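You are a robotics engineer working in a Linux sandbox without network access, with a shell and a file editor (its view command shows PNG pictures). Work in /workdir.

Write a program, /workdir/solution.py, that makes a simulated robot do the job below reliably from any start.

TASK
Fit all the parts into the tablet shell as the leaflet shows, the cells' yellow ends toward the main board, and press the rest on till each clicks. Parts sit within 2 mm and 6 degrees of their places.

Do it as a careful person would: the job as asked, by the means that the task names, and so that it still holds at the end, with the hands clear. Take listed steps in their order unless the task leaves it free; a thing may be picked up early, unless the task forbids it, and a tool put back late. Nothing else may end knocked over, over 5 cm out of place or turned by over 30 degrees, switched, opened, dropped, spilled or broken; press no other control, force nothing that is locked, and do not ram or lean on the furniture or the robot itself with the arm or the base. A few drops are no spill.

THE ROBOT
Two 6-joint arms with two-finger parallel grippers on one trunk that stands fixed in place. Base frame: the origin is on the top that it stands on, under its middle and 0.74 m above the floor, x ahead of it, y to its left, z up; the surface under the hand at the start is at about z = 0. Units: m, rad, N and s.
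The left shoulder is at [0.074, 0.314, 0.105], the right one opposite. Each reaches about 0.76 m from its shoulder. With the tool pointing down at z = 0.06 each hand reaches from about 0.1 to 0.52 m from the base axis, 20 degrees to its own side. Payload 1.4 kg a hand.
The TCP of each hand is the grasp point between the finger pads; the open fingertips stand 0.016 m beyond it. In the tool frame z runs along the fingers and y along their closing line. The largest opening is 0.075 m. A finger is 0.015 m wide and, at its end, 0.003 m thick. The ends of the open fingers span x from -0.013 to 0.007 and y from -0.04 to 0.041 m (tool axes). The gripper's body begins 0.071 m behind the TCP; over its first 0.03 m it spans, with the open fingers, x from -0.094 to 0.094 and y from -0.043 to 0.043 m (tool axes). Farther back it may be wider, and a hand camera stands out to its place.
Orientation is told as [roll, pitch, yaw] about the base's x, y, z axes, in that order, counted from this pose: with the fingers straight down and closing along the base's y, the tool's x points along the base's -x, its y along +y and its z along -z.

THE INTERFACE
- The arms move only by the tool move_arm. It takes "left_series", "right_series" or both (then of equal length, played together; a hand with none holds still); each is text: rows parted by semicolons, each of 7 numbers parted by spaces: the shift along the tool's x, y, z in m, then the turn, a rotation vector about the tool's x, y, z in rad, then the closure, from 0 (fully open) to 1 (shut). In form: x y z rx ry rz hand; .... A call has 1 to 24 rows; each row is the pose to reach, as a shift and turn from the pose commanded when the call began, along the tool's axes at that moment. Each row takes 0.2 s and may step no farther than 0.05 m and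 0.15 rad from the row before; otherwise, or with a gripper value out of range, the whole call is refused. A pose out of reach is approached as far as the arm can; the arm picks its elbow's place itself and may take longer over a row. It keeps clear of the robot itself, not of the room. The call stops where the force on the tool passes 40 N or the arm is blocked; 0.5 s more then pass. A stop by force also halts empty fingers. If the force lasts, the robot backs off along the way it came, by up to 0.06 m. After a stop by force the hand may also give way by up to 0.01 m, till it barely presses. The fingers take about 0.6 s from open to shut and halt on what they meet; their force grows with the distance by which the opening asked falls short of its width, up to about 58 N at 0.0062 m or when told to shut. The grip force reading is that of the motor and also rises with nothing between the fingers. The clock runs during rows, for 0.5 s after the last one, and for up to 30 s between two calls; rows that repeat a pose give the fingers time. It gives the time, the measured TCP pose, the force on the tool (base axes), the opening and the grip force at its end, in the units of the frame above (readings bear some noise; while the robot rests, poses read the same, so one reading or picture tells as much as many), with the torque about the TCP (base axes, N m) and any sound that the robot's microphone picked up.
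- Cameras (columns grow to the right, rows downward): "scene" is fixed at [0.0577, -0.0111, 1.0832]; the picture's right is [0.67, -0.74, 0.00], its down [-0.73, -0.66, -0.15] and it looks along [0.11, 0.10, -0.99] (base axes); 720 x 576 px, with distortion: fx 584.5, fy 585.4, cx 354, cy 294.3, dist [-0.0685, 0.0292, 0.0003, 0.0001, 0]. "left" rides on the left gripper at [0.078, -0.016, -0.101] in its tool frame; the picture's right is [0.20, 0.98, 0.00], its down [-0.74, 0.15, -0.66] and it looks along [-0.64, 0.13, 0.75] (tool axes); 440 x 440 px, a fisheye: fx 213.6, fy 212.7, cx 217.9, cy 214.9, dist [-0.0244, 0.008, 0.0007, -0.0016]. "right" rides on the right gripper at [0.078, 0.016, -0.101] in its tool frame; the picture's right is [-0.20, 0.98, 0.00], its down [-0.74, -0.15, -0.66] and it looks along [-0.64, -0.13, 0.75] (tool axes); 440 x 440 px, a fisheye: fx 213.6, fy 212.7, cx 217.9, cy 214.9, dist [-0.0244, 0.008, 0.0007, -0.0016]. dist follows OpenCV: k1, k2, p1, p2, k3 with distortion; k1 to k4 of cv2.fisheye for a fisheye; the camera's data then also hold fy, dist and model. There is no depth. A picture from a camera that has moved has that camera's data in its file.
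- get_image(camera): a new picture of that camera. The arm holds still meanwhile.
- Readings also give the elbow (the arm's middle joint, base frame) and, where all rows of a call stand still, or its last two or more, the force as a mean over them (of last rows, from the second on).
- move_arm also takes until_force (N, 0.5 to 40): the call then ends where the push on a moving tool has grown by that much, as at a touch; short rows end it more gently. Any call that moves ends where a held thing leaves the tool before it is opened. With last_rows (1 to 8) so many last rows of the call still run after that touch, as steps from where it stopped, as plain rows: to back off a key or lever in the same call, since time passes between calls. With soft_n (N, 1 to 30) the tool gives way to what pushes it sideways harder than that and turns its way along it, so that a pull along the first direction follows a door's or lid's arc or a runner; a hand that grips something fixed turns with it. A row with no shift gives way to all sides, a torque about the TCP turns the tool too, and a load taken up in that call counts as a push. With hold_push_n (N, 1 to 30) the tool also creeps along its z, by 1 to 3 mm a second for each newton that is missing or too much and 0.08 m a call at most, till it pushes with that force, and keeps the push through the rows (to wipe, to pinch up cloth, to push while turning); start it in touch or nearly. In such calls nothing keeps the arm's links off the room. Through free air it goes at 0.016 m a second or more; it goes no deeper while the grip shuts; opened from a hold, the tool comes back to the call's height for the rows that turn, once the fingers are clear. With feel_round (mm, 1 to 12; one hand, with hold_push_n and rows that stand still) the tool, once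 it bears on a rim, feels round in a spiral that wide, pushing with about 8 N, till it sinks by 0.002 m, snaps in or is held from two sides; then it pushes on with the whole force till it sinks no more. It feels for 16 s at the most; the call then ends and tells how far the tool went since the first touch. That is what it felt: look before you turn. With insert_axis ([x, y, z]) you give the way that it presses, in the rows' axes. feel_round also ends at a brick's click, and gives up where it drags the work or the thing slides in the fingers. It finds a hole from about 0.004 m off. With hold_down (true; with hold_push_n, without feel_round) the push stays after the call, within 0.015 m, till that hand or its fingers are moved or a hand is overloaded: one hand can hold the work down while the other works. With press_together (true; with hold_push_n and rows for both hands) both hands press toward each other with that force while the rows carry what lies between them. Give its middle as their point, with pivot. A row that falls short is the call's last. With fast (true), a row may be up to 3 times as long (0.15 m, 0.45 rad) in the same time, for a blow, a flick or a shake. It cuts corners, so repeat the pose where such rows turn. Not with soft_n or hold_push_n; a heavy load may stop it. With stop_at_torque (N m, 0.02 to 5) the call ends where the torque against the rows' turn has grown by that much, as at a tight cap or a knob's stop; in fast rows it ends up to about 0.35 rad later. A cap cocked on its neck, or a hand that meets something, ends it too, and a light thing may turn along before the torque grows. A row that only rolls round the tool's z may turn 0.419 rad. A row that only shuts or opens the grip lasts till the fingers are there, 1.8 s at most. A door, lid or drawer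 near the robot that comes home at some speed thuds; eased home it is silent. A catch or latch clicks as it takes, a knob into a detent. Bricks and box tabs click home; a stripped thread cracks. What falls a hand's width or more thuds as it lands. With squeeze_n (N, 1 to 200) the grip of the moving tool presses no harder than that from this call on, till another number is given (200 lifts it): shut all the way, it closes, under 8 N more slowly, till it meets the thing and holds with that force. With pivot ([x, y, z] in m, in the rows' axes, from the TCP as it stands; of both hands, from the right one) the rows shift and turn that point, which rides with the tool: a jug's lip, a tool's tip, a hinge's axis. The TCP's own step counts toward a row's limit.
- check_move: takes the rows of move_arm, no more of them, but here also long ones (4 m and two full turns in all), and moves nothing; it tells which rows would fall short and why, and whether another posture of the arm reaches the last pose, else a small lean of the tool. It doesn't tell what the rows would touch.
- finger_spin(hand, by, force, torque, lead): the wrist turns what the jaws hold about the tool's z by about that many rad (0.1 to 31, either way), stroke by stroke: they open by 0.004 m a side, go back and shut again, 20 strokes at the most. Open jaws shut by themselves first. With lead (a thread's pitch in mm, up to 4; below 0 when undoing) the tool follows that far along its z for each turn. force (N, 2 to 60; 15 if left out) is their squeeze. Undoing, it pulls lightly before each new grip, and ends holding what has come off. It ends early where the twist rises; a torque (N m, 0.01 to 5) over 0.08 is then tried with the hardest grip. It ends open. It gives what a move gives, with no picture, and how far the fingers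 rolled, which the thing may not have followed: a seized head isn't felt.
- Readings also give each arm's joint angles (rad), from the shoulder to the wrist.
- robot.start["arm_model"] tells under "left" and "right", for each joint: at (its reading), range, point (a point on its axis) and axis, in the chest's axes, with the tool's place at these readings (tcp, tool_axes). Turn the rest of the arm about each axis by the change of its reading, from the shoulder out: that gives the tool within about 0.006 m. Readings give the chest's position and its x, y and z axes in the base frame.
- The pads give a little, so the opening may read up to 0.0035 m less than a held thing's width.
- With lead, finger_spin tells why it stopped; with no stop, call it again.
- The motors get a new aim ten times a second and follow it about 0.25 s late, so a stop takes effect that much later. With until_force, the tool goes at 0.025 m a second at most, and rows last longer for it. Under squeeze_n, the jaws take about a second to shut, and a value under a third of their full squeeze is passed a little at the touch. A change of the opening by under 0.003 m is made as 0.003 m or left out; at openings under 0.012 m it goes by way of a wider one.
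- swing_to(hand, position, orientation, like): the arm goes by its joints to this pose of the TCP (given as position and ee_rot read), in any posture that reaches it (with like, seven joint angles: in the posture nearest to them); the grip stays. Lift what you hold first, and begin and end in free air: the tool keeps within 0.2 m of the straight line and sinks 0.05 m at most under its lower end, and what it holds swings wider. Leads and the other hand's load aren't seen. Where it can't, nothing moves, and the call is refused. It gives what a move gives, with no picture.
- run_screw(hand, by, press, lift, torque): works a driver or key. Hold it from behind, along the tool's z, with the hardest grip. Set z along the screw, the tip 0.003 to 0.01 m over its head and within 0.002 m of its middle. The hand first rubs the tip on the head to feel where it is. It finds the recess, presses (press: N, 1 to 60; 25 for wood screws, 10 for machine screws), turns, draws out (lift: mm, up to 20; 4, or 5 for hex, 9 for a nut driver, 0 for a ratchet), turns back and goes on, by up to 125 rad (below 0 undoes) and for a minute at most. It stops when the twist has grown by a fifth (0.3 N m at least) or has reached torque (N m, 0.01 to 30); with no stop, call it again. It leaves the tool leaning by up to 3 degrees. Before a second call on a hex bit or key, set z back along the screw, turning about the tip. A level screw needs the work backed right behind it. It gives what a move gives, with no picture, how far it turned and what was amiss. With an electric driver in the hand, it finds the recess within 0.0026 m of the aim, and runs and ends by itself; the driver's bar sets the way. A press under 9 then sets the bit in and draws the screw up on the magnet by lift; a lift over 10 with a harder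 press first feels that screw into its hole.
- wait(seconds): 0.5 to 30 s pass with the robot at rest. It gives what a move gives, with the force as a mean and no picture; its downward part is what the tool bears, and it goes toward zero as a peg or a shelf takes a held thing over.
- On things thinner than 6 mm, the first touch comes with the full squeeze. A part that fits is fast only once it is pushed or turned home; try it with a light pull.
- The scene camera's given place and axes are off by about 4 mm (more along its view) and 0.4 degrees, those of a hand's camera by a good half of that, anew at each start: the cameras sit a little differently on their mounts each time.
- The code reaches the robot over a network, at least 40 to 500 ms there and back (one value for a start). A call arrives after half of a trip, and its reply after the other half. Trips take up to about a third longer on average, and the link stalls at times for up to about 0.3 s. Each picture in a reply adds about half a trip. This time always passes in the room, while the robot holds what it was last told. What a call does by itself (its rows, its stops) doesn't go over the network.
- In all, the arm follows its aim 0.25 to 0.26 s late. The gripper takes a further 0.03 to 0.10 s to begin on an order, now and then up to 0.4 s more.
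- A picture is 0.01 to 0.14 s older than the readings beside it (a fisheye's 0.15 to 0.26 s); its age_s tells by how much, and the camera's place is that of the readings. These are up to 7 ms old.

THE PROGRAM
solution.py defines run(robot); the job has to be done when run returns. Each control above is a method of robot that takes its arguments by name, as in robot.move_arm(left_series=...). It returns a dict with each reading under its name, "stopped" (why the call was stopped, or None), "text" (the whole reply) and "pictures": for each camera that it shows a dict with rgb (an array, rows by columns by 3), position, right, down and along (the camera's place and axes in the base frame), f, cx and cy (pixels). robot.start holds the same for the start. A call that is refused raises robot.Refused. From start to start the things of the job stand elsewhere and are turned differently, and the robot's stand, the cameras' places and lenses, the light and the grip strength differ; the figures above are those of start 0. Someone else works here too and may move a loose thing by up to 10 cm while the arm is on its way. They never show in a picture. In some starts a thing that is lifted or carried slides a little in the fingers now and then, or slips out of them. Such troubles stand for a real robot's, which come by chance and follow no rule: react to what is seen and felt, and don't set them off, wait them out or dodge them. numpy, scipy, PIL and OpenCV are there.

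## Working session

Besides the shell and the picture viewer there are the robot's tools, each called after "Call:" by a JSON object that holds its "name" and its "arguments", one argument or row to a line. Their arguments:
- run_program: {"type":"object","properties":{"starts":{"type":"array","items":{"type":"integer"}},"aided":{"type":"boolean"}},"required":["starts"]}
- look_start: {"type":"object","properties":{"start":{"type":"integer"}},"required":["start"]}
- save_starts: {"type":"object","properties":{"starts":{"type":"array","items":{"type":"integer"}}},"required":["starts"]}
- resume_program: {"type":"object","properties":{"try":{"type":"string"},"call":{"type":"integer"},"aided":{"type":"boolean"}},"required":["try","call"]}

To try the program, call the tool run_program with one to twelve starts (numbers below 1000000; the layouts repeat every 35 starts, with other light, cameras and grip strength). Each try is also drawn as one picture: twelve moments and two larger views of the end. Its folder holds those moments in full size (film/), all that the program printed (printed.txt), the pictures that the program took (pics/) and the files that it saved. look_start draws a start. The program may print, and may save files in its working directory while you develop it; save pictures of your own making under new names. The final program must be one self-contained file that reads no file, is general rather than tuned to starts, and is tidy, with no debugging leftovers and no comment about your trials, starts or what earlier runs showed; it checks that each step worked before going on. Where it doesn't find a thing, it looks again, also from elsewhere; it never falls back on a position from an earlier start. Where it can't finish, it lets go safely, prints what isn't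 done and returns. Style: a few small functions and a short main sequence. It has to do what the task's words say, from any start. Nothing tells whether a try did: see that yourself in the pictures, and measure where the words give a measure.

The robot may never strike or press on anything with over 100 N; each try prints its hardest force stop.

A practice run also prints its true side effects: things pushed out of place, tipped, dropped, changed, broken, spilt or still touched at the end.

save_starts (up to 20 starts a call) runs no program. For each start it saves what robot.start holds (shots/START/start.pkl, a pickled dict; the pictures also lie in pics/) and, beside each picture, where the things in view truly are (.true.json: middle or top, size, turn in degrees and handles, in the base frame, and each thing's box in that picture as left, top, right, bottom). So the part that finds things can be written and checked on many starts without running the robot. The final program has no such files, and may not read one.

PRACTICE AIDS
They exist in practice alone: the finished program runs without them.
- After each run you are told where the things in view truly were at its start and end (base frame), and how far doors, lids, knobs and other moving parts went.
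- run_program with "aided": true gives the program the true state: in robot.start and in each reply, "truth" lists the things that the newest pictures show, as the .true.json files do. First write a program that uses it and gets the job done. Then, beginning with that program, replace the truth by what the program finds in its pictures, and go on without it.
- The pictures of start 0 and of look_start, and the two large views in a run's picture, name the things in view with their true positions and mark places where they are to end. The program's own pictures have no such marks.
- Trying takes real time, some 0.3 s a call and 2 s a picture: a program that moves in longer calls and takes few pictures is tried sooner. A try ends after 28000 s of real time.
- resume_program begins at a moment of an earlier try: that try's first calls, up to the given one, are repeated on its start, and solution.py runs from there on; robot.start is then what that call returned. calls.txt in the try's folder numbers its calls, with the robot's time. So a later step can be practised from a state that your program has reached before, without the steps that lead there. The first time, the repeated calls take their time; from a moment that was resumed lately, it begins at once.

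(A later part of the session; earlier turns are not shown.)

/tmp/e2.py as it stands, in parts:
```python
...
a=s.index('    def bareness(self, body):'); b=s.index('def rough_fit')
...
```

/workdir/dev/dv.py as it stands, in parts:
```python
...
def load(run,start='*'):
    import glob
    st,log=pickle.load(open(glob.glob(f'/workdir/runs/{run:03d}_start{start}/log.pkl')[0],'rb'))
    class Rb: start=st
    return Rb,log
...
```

Call:
{"name": "run_program", "arguments": {
  "starts": [402,403,404,405,406,407,408,409]
}}

```text
start 402: the program ran to its end; ended at 760 s after 716 calls; force stops 0; side effects: none; picture: runs/056_start402/film.png
truly, at the start (base frame, m): battery cell middle [0.159, -0.017, 0.005], turned -107.0 degrees; battery cell middle [0.372, -0.396, 0.006], turned -106.0 degrees; main board middle [0.076, -0.698, 0.005], turned -177.0 degrees; short ribbon middle [0.147, -0.69, 0.006], turned -62.0 degrees; short ribbon middle [0.141, -0.713, 0.013], turned -88.0 degrees; speaker box middle [0.277, -0.052, 0.015], turned -90.0 degrees; speaker box middle [0.277, -0.096, 0.015], turned -90.0 degrees; speaker box middle [0.278, -0.14, 0.015], turned -90.0 degrees; speaker box middle [0.278, -0.184, 0.015], turned -90.0 degrees; large camera middle [0.207, -0.118, 0.015], turned -90.0 degrees; small camera middle [0.208, -0.168, 0.015], turned -90.0 degrees; vibration motor middle [0.207, -0.068, 0.014], turned -90.0 degrees; charging board middle [0.137, -0.603, 0.014], turned 92.0 degrees; long ribbon middle [0.276, -0.711, 0.013], turned -88.0 degrees; long shield can middle [0.207, -0.653, 0.013], turned -88.0 degrees; short shield can middle [0.204, -0.593, 0.013], turned -88.0 degrees
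truly, at the end (base frame, m): battery cell middle [0.251, -0.32, 0.02], turned -90.0 degrees; main board middle [0.313, -0.36, 0.021], turned -90.0 degrees; short ribbon middle [0.29, -0.32, 0.024], turned -90.0 degrees; speaker box middle [0.313, -0.261, 0.021], turned -90.0 degrees; speaker box middle [0.217, -0.459, 0.021], turned -90.0 degrees; speaker box middle [0.313, -0.459, 0.021], turned -90.0 degrees; speaker box middle [0.217, -0.261, 0.021], turned -90.0 degrees; large camera middle [0.315, -0.29, 0.021], turned -90.0 degrees; vibration motor middle [0.265, -0.261, 0.02], turned -90.0 degrees; copper heat spreader middle [0.319, -0.357, 0.024], turned -92.0 degrees

start 403: the program ran to its end; ended at 873 s after 687 calls; force stops 0; side effects: none; picture: runs/056_start403/film.png
truly, at the start (base frame, m): battery cell middle [0.441, -0.304, 0.002], turned 142.0 degrees; battery cell middle [0.189, -0.27, 0.002], turned 158.0 degrees; main board middle [0.151, -0.41, 0.002], turned 148.0 degrees; short ribbon middle [0.214, -0.597, 0.013], turned -100.0 degrees; short ribbon middle [0.207, -0.64, 0.013], turned -100.0 degrees; speaker box middle [0.17, -0.011, 0.015], turned -61.0 degrees; speaker box middle [0.191, -0.05, 0.015], turned -61.0 degrees; speaker box middle [0.212, -0.088, 0.015], turned -61.0 degrees; speaker box middle [0.234, -0.127, 0.015], turned -61.0 degrees; large camera middle [0.14, -0.103, 0.015], turned -61.0 degrees; small camera middle [0.165, -0.147, 0.015], turned -61.0 degrees; vibration motor middle [0.116, -0.059, 0.014], turned -61.0 degrees; charging board middle [0.225, -0.532, 0.014], turned 80.0 degrees; long ribbon middle [0.339, -0.667, 0.013], turned -100.0 degrees; long shield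 can middle [0.283, -0.595, 0.013], turned -100.0 degrees; short shield can middle [0.294, -0.536, 0.013], turned -100.0 degrees
truly, at the end (base frame, m): battery cell middle [0.301, -0.27, 0.02], turned -90.0 degrees; battery cell middle [0.301, -0.35, 0.02], turned -90.0 degrees; main board middle [0.363, -0.31, 0.021], turned -90.0 degrees; short ribbon middle [0.34, -0.35, 0.024], turned -94.0 degrees; speaker box middle [0.363, -0.409, 0.021], turned -90.0 degrees; speaker box middle [0.267, -0.409, 0.021], turned -90.0 degrees; speaker box middle [0.363, -0.211, 0.021], turned -91.0 degrees; speaker box middle [0.267, -0.211, 0.021], turned -90.0 degrees; small camera middle [0.365, -0.38, 0.02], turned -90.0 degrees; vibration motor middle [0.315, -0.211, 0.02], turned -90.0 degrees

start 404: the program ran to its end; ended at 961 s after 752 calls; force stops 0; side effects: none; picture: runs/056_start404/film.png
truly, at the start (base frame, m): battery cell middle [0.471, -0.074, 0.002], turned 162.0 degrees; battery cell middle [0.125, -0.099, 0.006], turned -179.0 degrees; main board middle [0.106, -0.46, 0.002], turned -72.0 degrees; short ribbon middle [0.255, -0.687, 0.013], turned -114.0 degrees; speaker box middle [0.206, -0.082, 0.015], turned -56.0 degrees; speaker box middle [0.231, -0.119, 0.015], turned -56.0 degrees; speaker box middle [0.256, -0.155, 0.015], turned -56.0 degrees; speaker box middle [0.281, -0.191, 0.015], turned -56.0 degrees; large camera middle [0.186, -0.176, 0.015], turned -56.0 degrees; small camera middle [0.214, -0.218, 0.015], turned -56.0 degrees; vibration motor middle [0.159, -0.136, 0.014], turned -55.0 degrees; charging board middle [0.282, -0.627, 0.014], turned 66.0 degrees; long ribbon middle [0.358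, -0.786, 0.013], turned -114.0 degrees; long shield can middle [0.322, -0.703, 0.013], turned -114.0 degrees; short shield can middle [0.347, -0.648, 0.013], turned -114.0 degrees; copper heat spreader middle [0.38, -0.696, 0.013], turned -114.0 degrees
truly, at the end (base frame, m): battery cell middle [0.301, -0.45, 0.02], turned -90.0 degrees; battery cell middle [0.301, -0.37, 0.02], turned -90.0 degrees; main board middle [0.363, -0.41, 0.021], turned -90.0 degrees; short ribbon middle [0.34, -0.45, 0.024], turned -90.0 degrees; short ribbon middle [0.34, -0.37, 0.024], turned -86.0 degrees; speaker box middle [0.363, -0.509, 0.021], turned -90.0 degrees; speaker box middle [0.267, -0.509, 0.021], turned -91.0 degrees; speaker box middle [0.363, -0.311, 0.021], turned -90.0 degrees; speaker box middle [0.267, -0.311, 0.021], turned -90.0 degrees; large camera middle [0.365, -0.34, 0.021], turned -90.0 degrees; small camera middle [0.365, -0.48, 0.02], turned -90.0 degrees; vibration motor middle [0.315, -0.311, 0.02], turned -89.0 degrees; charging board middle [0.248, -0.41, 0.02], turned -90.0 degrees; long ribbon middle [0.302, -0.41, 0.024], turned -90.0 degrees; copper heat spreader middle [0.369, -0.407, 0.024], turned -91.0 degrees

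start 405: the program ran to its end; ended at 916 s after 778 calls; force stops 0; side effects: none; picture: runs/056_start405/film.png
truly, at the start (base frame, m): battery cell middle [0.295, 0.054, 0.006], turned -24.0 degrees; battery cell middle [0.206, -0.317, 0.006], turned -127.0 degrees; main board middle [0.181, -0.833, 0.002], turned -25.0 degrees; short ribbon middle [0.142, -0.663, 0.013], turned -94.0 degrees; short ribbon middle [0.139, -0.707, 0.013], turned -94.0 degrees; speaker box middle [0.319, -0.096, 0.015], turned -92.0 degrees; speaker box middle [0.318, -0.14, 0.015], turned -92.0 degrees; speaker box middle [0.316, -0.184, 0.015], turned -92.0 degrees; speaker box middle [0.315, -0.228, 0.015], turned -92.0 degrees; large camera middle [0.247, -0.16, 0.015], turned -92.0 degrees; small camera middle [0.245, -0.21, 0.015], turned -92.0 degrees; vibration motor middle [0.249, -0.11, 0.014], turned -92.0 degrees; charging board middle [0.147, -0.598, 0.014], turned 86.0 degrees; long ribbon middle [0.273, -0.721, 0.013], turned -94.0 degrees; long shield can middle [0.211, -0.655, 0.013], turned -94.0 degrees; short shield can middle [0.215, -0.596, 0.013], turned -94.0 degrees
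truly, at the end (base frame, m): battery cell middle [0.301, -0.45, 0.02], turned -90.0 degrees; battery cell middle [0.301, -0.37, 0.02], turned -90.0 degrees; main board middle [0.363, -0.41, 0.021], turned -90.0 degrees; short ribbon middle [0.341, -0.45, 0.024], turned -89.0 degrees; speaker box middle [0.363, -0.509, 0.021], turned -90.0 degrees; speaker box middle [0.267, -0.509, 0.021], turned -90.0 degrees; speaker box middle [0.363, -0.311, 0.021], turned -91.0 degrees; speaker box middle [0.267, -0.311, 0.021], turned -90.0 degrees; small camera middle [0.365, -0.48, 0.02], turned -90.0 degrees; charging board middle [0.248, -0.41, 0.02], turned -90.0 degrees; long ribbon middle [0.302, -0.41, 0.024], turned -89.0 degrees; copper heat spreader middle [0.369, -0.407, 0.024], turned -90.0 degrees

start 406: the program ran to its end; ended at 1013 s after 724 calls; force stops 0; side effects: none; picture: runs/056_start406/film.png
truly, at the start (base frame, m): battery cell middle [0.115, 0.059, 0.002], turned 11.0 degrees; battery cell middle [0.392, 0.266, 0.01], turned 165.0 degrees; main board middle [0.302, -0.389, 0.015], turned -75.0 degrees; short ribbon middle [0.21, -0.396, 0.013], turned -115.0 degrees; short ribbon middle [0.191, -0.436, 0.013], turned -115.0 degrees; speaker box middle [0.299, 0.239, 0.015], turned -87.0 degrees; speaker box middle [0.301, 0.195, 0.015], turned -87.0 degrees; speaker box middle [0.303, 0.151, 0.015], turned -87.0 degrees; speaker box middle [0.305, 0.107, 0.015], turned -87.0 degrees; large camera middle [0.232, 0.17, 0.015], turned -87.0 degrees; small camera middle [0.235, 0.12, 0.015], turned -87.0 degrees; vibration motor middle [0.229, 0.22, 0.014], turned -87.0 degrees; charging board middle [0.238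, -0.336, 0.014], turned 65.0 degrees; long ribbon middle [0.311, -0.497, 0.013], turned -115.0 degrees; long shield can middle [0.277, -0.414, 0.013], turned -115.0 degrees; short shield can middle [0.303, -0.359, 0.013], turned -115.0 degrees
truly, at the end (base frame, m): battery cell middle [0.301, -0.15, 0.02], turned -90.0 degrees; battery cell middle [0.301, -0.07, 0.02], turned -90.0 degrees; main board middle [0.363, -0.11, 0.021], turned -90.0 degrees; short ribbon middle [0.341, -0.07, 0.024], turned -89.0 degrees; short ribbon middle [0.34, -0.15, 0.024], turned -88.0 degrees; speaker box middle [0.363, -0.011, 0.021], turned -90.0 degrees; speaker box middle [0.267, -0.209, 0.021], turned -90.0 degrees; speaker box middle [0.267, -0.011, 0.021], turned -90.0 degrees; speaker box middle [0.363, -0.209, 0.021], turned -90.0 degrees; large camera middle [0.365, -0.04, 0.021], turned -90.0 degrees; small camera middle [0.365, -0.18, 0.02], turned -90.0 degrees; vibration motor middle [0.315, -0.011, 0.02], turned -90.0 degrees; charging board middle [0.248, -0.11, 0.02], turned -90.0 degrees; long ribbon middle [0.302, -0.11, 0.024], turned -90.0 degrees; copper heat spreader middle [0.369, -0.107, 0.024], turned -90.0 degrees

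start 407: the program ran to its end; ended at 1021 s after 757 calls; force stops 0; side effects: none; picture: runs/056_start407/film.png
truly, at the start (base frame, m): battery cell middle [0.407, 0.432, 0.011], turned -151.0 degrees; battery cell middle [0.433, 0.187, 0.002], turned 36.0 degrees; main board middle [0.151, -0.117, 0.004], turned 178.0 degrees; short ribbon middle [0.235, -0.2, 0.013], turned -90.0 degrees; short ribbon middle [0.236, -0.244, 0.013], turned -90.0 degrees; speaker box middle [0.33, 0.421, 0.015], turned -96.0 degrees; speaker box middle [0.325, 0.377, 0.015], turned -96.0 degrees; speaker box middle [0.32, 0.333, 0.015], turned -96.0 degrees; speaker box middle [0.315, 0.29, 0.015], turned -96.0 degrees; large camera middle [0.253, 0.363, 0.015], turned -96.0 degrees; small camera middle [0.248, 0.313, 0.015], turned -96.0 degrees; vibration motor middle [0.259, 0.413, 0.014], turned -96.0 degrees; charging board middle [0.235, -0.134, 0.014], turned 90.0 degrees; long ribbon middle [0.371, -0.247, 0.013], turned -90.0 degrees; long shield can middle [0.303, -0.186, 0.013], turned -90.0 degrees; short shield can middle [0.303, -0.126, 0.013], turned -90.0 degrees
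truly, at the end (base frame, m): battery cell middle [0.301, 0.13, 0.02], turned -90.0 degrees; battery cell middle [0.301, 0.05, 0.02], turned -90.0 degrees; main board middle [0.363, 0.09, 0.021], turned -90.0 degrees; short ribbon middle [0.34, 0.13, 0.024], turned -93.0 degrees; short ribbon middle [0.341, 0.05, 0.024], turned -90.0 degrees; speaker box middle [0.363, -0.009, 0.021], turned -90.0 degrees; speaker box middle [0.267, -0.009, 0.021], turned -89.0 degrees; speaker box middle [0.363, 0.189, 0.021], turned -89.0 degrees; speaker box middle [0.267, 0.189, 0.021], turned -90.0 degrees; large camera middle [0.365, 0.16, 0.021], turned -90.0 degrees; small camera middle [0.365, 0.02, 0.02], turned -90.0 degrees; vibration motor middle [0.315, 0.189, 0.02], turned -89.0 degrees; charging board middle [0.248, 0.09, 0.02], turned -90.0 degrees; long ribbon middle [0.302, 0.09, 0.024], turned -90.0 degrees; long shield can middle [0.369, 0.114, 0.023], turned -90.0 degrees; short shield can middle [0.369, 0.068, 0.023], turned -90.0 degrees

start 408: the program ran to its end; ended at 817 s after 695 calls; force stops 0; side effects: none; picture: runs/056_start408/film.png
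truly, at the start (base frame, m): battery cell middle [0.427, 0.201, 0.006], turned -137.0 degrees; battery cell middle [0.442, 0.065, 0.002], turned 81.0 degrees; main board middle [0.163, -0.128, 0.007], turned 83.0 degrees; short ribbon middle [0.195, -0.18, 0.013], turned -88.0 degrees; short ribbon middle [0.196, -0.224, 0.013], turned -88.0 degrees; speaker box middle [0.312, 0.451, 0.015], turned -81.0 degrees; speaker box middle [0.319, 0.408, 0.015], turned -81.0 degrees; speaker box middle [0.326, 0.364, 0.015], turned -81.0 degrees; speaker box middle [0.333, 0.321, 0.015], turned -81.0 degrees; large camera middle [0.254, 0.375, 0.015], turned -81.0 degrees; small camera middle [0.262, 0.326, 0.015], turned -81.0 degrees; vibration motor middle [0.246, 0.424, 0.014], turned -81.0 degrees; charging board middle [0.192, -0.115, 0.014], turned 92.0 degrees; long ribbon middle [0.331, -0.224, 0.013], turned -88.0 degrees; long shield can middle [0.262, -0.165, 0.013], turned -88.0 degrees; short shield can middle [0.26, -0.105, 0.013], turned -88.0 degrees
truly, at the end (base frame, m): battery cell middle [0.301, 0.13, 0.02], turned -90.0 degrees; battery cell middle [0.301, 0.05, 0.02], turned -90.0 degrees; main board middle [0.363, 0.09, 0.021], turned -90.0 degrees; short ribbon middle [0.34, 0.13, 0.024], turned -90.0 degrees; short ribbon middle [0.34, 0.05, 0.024], turned -91.0 degrees; speaker box middle [0.267, 0.189, 0.021], turned -90.0 degrees; speaker box middle [0.363, 0.189, 0.021], turned -90.0 degrees; speaker box middle [0.267, -0.009, 0.021], turned -90.0 degrees; speaker box middle [0.363, -0.009, 0.021], turned -90.0 degrees; large camera middle [0.365, 0.16, 0.021], turned -91.0 degrees; small camera middle [0.365, 0.02, 0.02], turned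 -90.0 degrees; vibration motor middle [0.315, 0.189, 0.02], turned -88.0 degrees; charging board middle [0.248, 0.09, 0.02], turned -90.0 degrees; long ribbon middle [0.302, 0.09, 0.024], turned -90.0 degrees; copper heat spreader middle [0.369, 0.093, 0.024], turned -90.0 degrees

start 409: the program ran to its end; ended at 879 s after 746 calls; force stops 0; side effects: none; picture: runs/056_start409/film.png
truly, at the start (base frame, m): battery cell middle [0.144, 0.129, 0.002], turned 22.0 degrees; battery cell middle [0.165, 0.43, 0.005], turned -5.0 degrees; main board middle [0.134, -0.028, 0.002], turned 50.0 degrees; short ribbon middle [0.18, -0.176, 0.013], turned -96.0 degrees; short ribbon middle [0.176, -0.219, 0.013], turned -96.0 degrees; speaker box middle [0.276, 0.416, 0.015], turned -70.0 degrees; speaker box middle [0.291, 0.374, 0.015], turned -70.0 degrees; speaker box middle [0.306, 0.333, 0.015], turned -70.0 degrees; speaker box middle [0.321, 0.292, 0.015], turned -70.0 degrees; large camera middle [0.233, 0.33, 0.015], turned -70.0 degrees; small camera middle [0.249, 0.283, 0.015], turned -70.0 degrees; vibration motor middle [0.216, 0.377, 0.014], turned -70.0 degrees; charging board middle [0.187, -0.11, 0.014], turned 84.0 degrees; long ribbon middle [0.309, -0.237, 0.013], turned -96.0 degrees; long shield can middle [0.249, -0.17, 0.013], turned -96.0 degrees; short shield can middle [0.255, -0.11, 0.013], turned -96.0 degrees
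truly, at the end (base frame, m): battery cell middle [0.301, 0.05, 0.02], turned -90.0 degrees; battery cell middle [0.301, 0.13, 0.02], turned -90.0 degrees; main board middle [0.363, 0.09, 0.021], turned -90.0 degrees; short ribbon middle [0.34, 0.13, 0.024], turned -89.0 degrees; short ribbon middle [0.34, 0.05, 0.024], turned -92.0 degrees; speaker box middle [0.363, -0.009, 0.021], turned -90.0 degrees; speaker box middle [0.267, -0.009, 0.021], turned -90.0 degrees; speaker box middle [0.363, 0.189, 0.021], turned -90.0 degrees; speaker box middle [0.267, 0.189, 0.021], turned -90.0 degrees; large camera middle [0.365, 0.16, 0.021], turned -89.0 degrees; small camera middle [0.365, 0.02, 0.02], turned -139.0 degrees; vibration motor middle [0.315, 0.189, 0.02], turned -90.0 degrees; charging board middle [0.248, 0.09, 0.02], turned -90.0 degrees; long ribbon middle [0.302, 0.09, 0.024], turned -90.0 degrees; copper heat spreader middle [0.369, 0.093, 0.024], turned -90.0 degrees
```

```bash
cd /workdir && for s in 402 403 404 405 406 407 408 409; do echo == $s; cat runs/056_start$s/printed.txt; done
```

```text
== 402
== 403
== 404
== 405
== 406
== 407
== 408
== 409
```

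View /workdir/runs/056_start409/film.png

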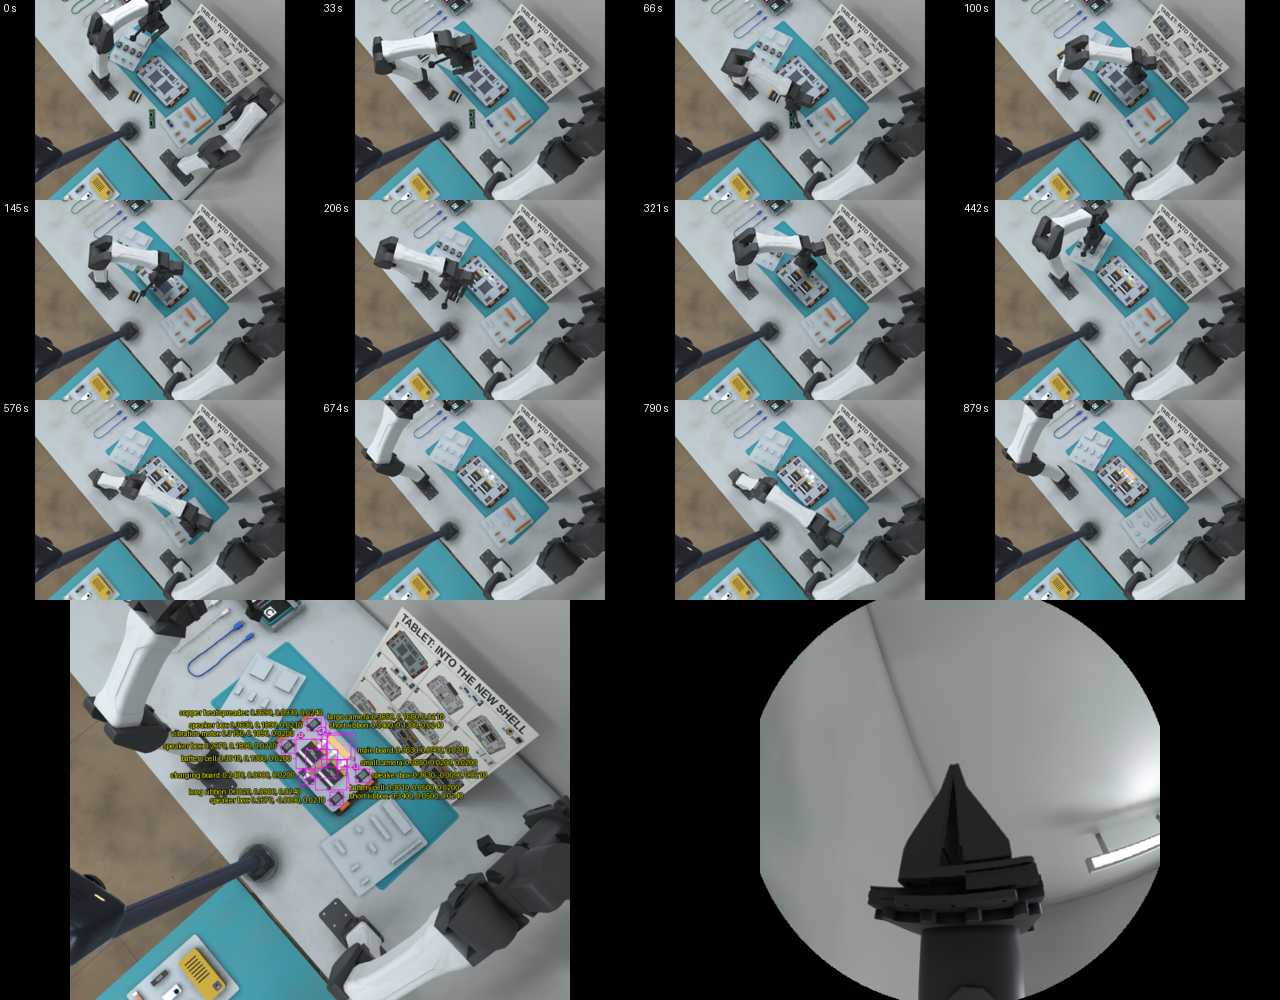

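```bash
cd /workdir && ls src && grep -n -i "small\|lens" src/*.py | head -40
```

```text
p1_geometry.py
p2_shapes.py
p3_belief.py
p4_vision.py
p4b_search.py
p5_arm.py
p6_bench.py
p7_plan.py
p8_job.py
src/p2_shapes.py:17:    'small camera': [(70, 50, 18)],
src/p2_shapes.py:29:                  ('motor', -50, -85, 0), ('large camera', 0, -85, 0), ('small camera', 50, -85, 0)],
src/p2_shapes.py:35:SHINY = 'motor', 'large camera', 'small camera', 'long can', 'short can'
src/p2_shapes.py:36:SYMMETRY = {'motor': 40, 'large camera': 4, 'small camera': 4, 'main board': 1, 'charging board': 1, 'cell': 1}
src/p2_shapes.py:47:def lens(width, bottom, top):
src/p2_shapes.py:74:    'large camera': [box(0, 0, 15, 15, 0, 6.08, STEEL, STEEL, edges='t'), lens(11.21, 6.08, 7.59)],
src/p2_shapes.py:75:    'small camera': [box(0, 0, 11, 11, 0, 5.04, STEEL, STEEL, edges='t'), lens(7.82, 5.04, 6.66)],
src/p2_shapes.py:92:    'small camera': [(0, 0, quarter, 11, 4.5, 0) for quarter in (0, 1)],
src/p4_vision.py:27:    """A picture in brightness and two colour differences, with its lens."""
src/p4_vision.py:46:        lens, (x, y, z) = self.picture, np.moveaxis(points, -1, 0)
src/p4_vision.py:47:        d = lens['dist']
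src/p4_vision.py:48:        if lens['model'] == 'fisheye':
src/p4_vision.py:60:        return np.stack([lens['f'] * u + lens['cx'], lens['fy'] * v + lens['cy']], -1).astype(np.float32)
```

```bash
cd /workdir; ls runs/056_start409/pics | grep png | tr '\n' ' '
```

```text
000_left.png 000_right.png 000_scene.png 002_left.png 004_right.png 005_scene.png 006_scene.png 007_scene.png 014_left.png 017_left.png 021_left.png 025_left.png 032_left.png 036_left.png 038_left.png 040_left.png 043_left.png 045_left.png 047_left.png 052_left.png 059_left.png 061_left.png 063_left.png 066_left.png 068_left.png 070_left.png 074_left.png 079_left.png 081_left.png 083_left.png 092_left.png 097_left.png 100_left.png 102_left.png 105_left.png 109_left.png 116_left.png 118_left.png 120_left.png 123_left.png 128_left.png 130_left.png 133_left.png 135_left.png 142_left.png 146_left.png 150_left.png 152_left.png 154_left.png 156_left.png 160_left.png 162_left.png 164_left.png 166_left.png 168_left.png 170_left.png 173_left.png 175_left.png 178_left.png 179_left.png 184_left.png 187_left.png 189_left.png 191_left.png 195_left.png 197_left.png 199_left.png 201_left.png 203_left.png 205_left.png 207_left.png 210_left.png 212_left.png 215_left.png 216_left.png 220_left.png 224_left.png 226_left.png 228_left.png 230_left.png 232_left.png 234_left.png 238_left.png 240_left.png 242_left.png 245_left.png 249_left.png 251_left.png 253_left.png 256_left.png 262_left.png 266_left.png 270_left.png 272_left.png 274_left.png 277_left.png 279_left.png 281_left.png 283_left.png 286_left.png 289_left.png 293_left.png 295_left.png 297_left.png 305_left.png 309_left.png 312_left.png 314_left.png 316_left.png 318_left.png 322_left.png 324_left.png 326_left.png 328_left.png 330_left.png 332_left.png 334_left.png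 337_left.png 341_left.png 344_left.png 346_left.png 348_left.png 353_left.png 358_left.png 360_left.png 362_left.png 369_left.png 373_left.png 377_left.png 379_left.png 381_left.png 383_left.png 386_left.png 388_left.png 390_left.png 393_left.png 398_left.png 400_left.png 402_left.png 408_left.png 412_left.png 416_left.png 418_left.png 420_left.png 422_left.png 424_left.png 427_left.png 429_left.png 431_left.png 433_left.png 436_left.png 441_left.png 443_left.png 450_left.png 454_left.png 457_left.png 459_left.png 461_left.png 463_left.png 467_left.png 469_left.png 471_left.png 473_left.png 475_left.png 478_left.png 482_left.png 484_left.png 492_left.png 496_left.png 499_left.png 501_left.png 503_left.png 506_left.png 508_left.png 510_left.png 513_left.png 518_left.png 520_left.png 522_left.png 524_left.png 531_left.png 535_left.png 538_left.png 540_left.png 543_left.png 545_left.png 547_left.png 550_left.png 552_left.png 554_left.png 556_left.png 558_left.png 560_left.png 563_left.png 567_left.png 569_left.png 572_left.png 579_left.png 583_left.png 586_left.png 588_left.png 590_left.png 592_left.png 594_left.png 596_left.png 599_left.png 602_left.png 604_left.png 606_left.png 608_left.png 611_left.png 615_left.png 617_left.png 622_left.png 630_right.png 633_right.png 635_right.png 637_right.png 639_right.png 641_right.png 643_right.png 645_right.png 648_right.png 650_right.png 652_right.png 654_right.png 656_right.png 658_right.png 662_right.png 666_right.png 668_right.png 675_right.png 679_right.png 682_right.png 684_right.png 686_right.png 688_right.png 691_right.png 694_right.png 696_right.png 698_right.png 701_right.png 705_right.png 707_right.png 709_right.png 716_right.png 724_left.png 727_left.png 729_left.png 731_left.png 734_left.png 736_left.png 738_left.png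 740_left.png 742_left.png 745_left.png 749_left.png 751_left.png 753_left.png 758_left.png 763_left.png 766_left.png 768_left.png 770_left.png 772_left.png 774_left.png 777_left.png 779_left.png 781_left.png 784_left.png 788_left.png 790_left.png 792_left.png 797_left.png 
```

```bash
cd /workdir
cat > dev/t120.py <<'E'
import sys, json, glob, cv2, numpy as np
# crops of the hand pictures round a base point: t120 DIR x y z from to [half]
d=sys.argv[1]; P=np.array(list(map(float,sys.argv[2:5]))); a,b=int(sys.argv[5]),int(sys.argv[6]); H=int(sys.argv[7]) if len(sys.argv)>7 else 45
tiles=[]
for f in sorted(glob.glob(d+'/pics/*.png')):
    n=int(f.split('/')[-1].split('_')[0])
    if not a<=n<=b or 'scene' in f: continue
    c=json.load(open(f[:-4]+'.json'))
    q=P-np.array(c['position']); x,y,z=[q@np.array(c[k]) for k in('right','down','along')]
    th=np.arctan2(np.hypot(x,y),z); r=np.hypot(x,y)
    u=c['cx']+c['f']*th*x/r; v=c['cy']+c['f']*th*y/r
    im=cv2.imread(f)
    t=cv2.getRectSubPix(im,(2*H,2*H),(float(u),float(v)))
    t=cv2.resize(t,(240,240),interpolation=cv2.INTER_CUBIC)
    cv2.putText(t,str(n),(3,16),0,.55,(0,255,255),2); tiles.append(t)
W=6
while len(tiles)%W: tiles.append(np.zeros_like(tiles[0]))
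cv2.imwrite('/workdir/v/a.png',np.vstack([np.hstack(tiles[i:i+W]) for i in range(0,len(tiles),W)]))
print(len(tiles))
E
python3 dev/t120.py runs/056_start409 0.365 0.02 0.022 283 372
```

```text
30
```

View /workdir/v/a.png

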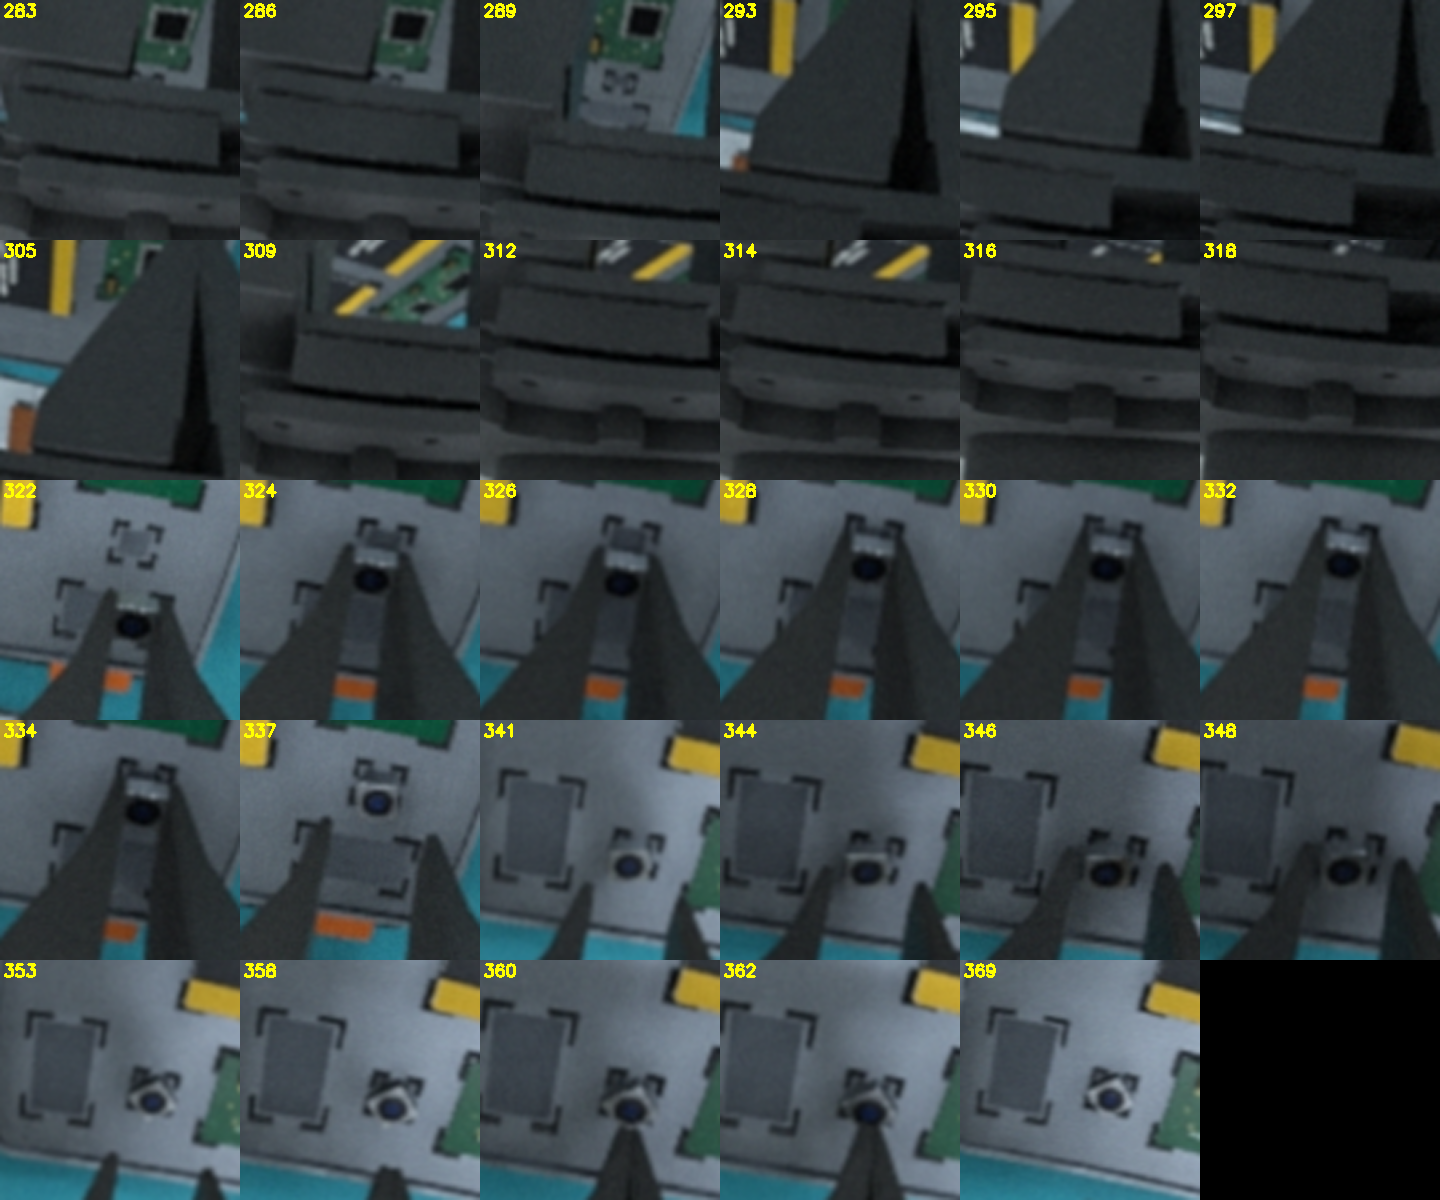

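```bash
cd /workdir && cat > dev/t121.py <<'E'
import sys, json, glob, cv2, numpy as np
# last wide hand picture of each try (after the spreader) + the last film frame
tiles=[]
for d in sys.argv[1:]:
    fs=[f for f in sorted(glob.glob(d+'/pics/*.png'),key=lambda f:int(f.split('/')[-1].split('_')[0])) if 'scene' not in f]
    im=cv2.imread(fs[-1])[20:340,60:380]
    t=cv2.resize(im,(480,480),interpolation=cv2.INTER_CUBIC)
    cv2.putText(t,d.split('_')[-1],(3,20),0,.7,(0,255,255),2); tiles.append(t)
W=4
while len(tiles)%W: tiles.append(np.zeros_like(tiles[0]))
cv2.imwrite('/workdir/v/a.png',np.vstack([np.hstack(tiles[i:i+W]) for i in range(0,len(tiles),W)]))
E
python3 dev/t121.py runs/056_start40{2,3,4,5,6,7,8} runs/055_start400
```

```text
(no output)
```

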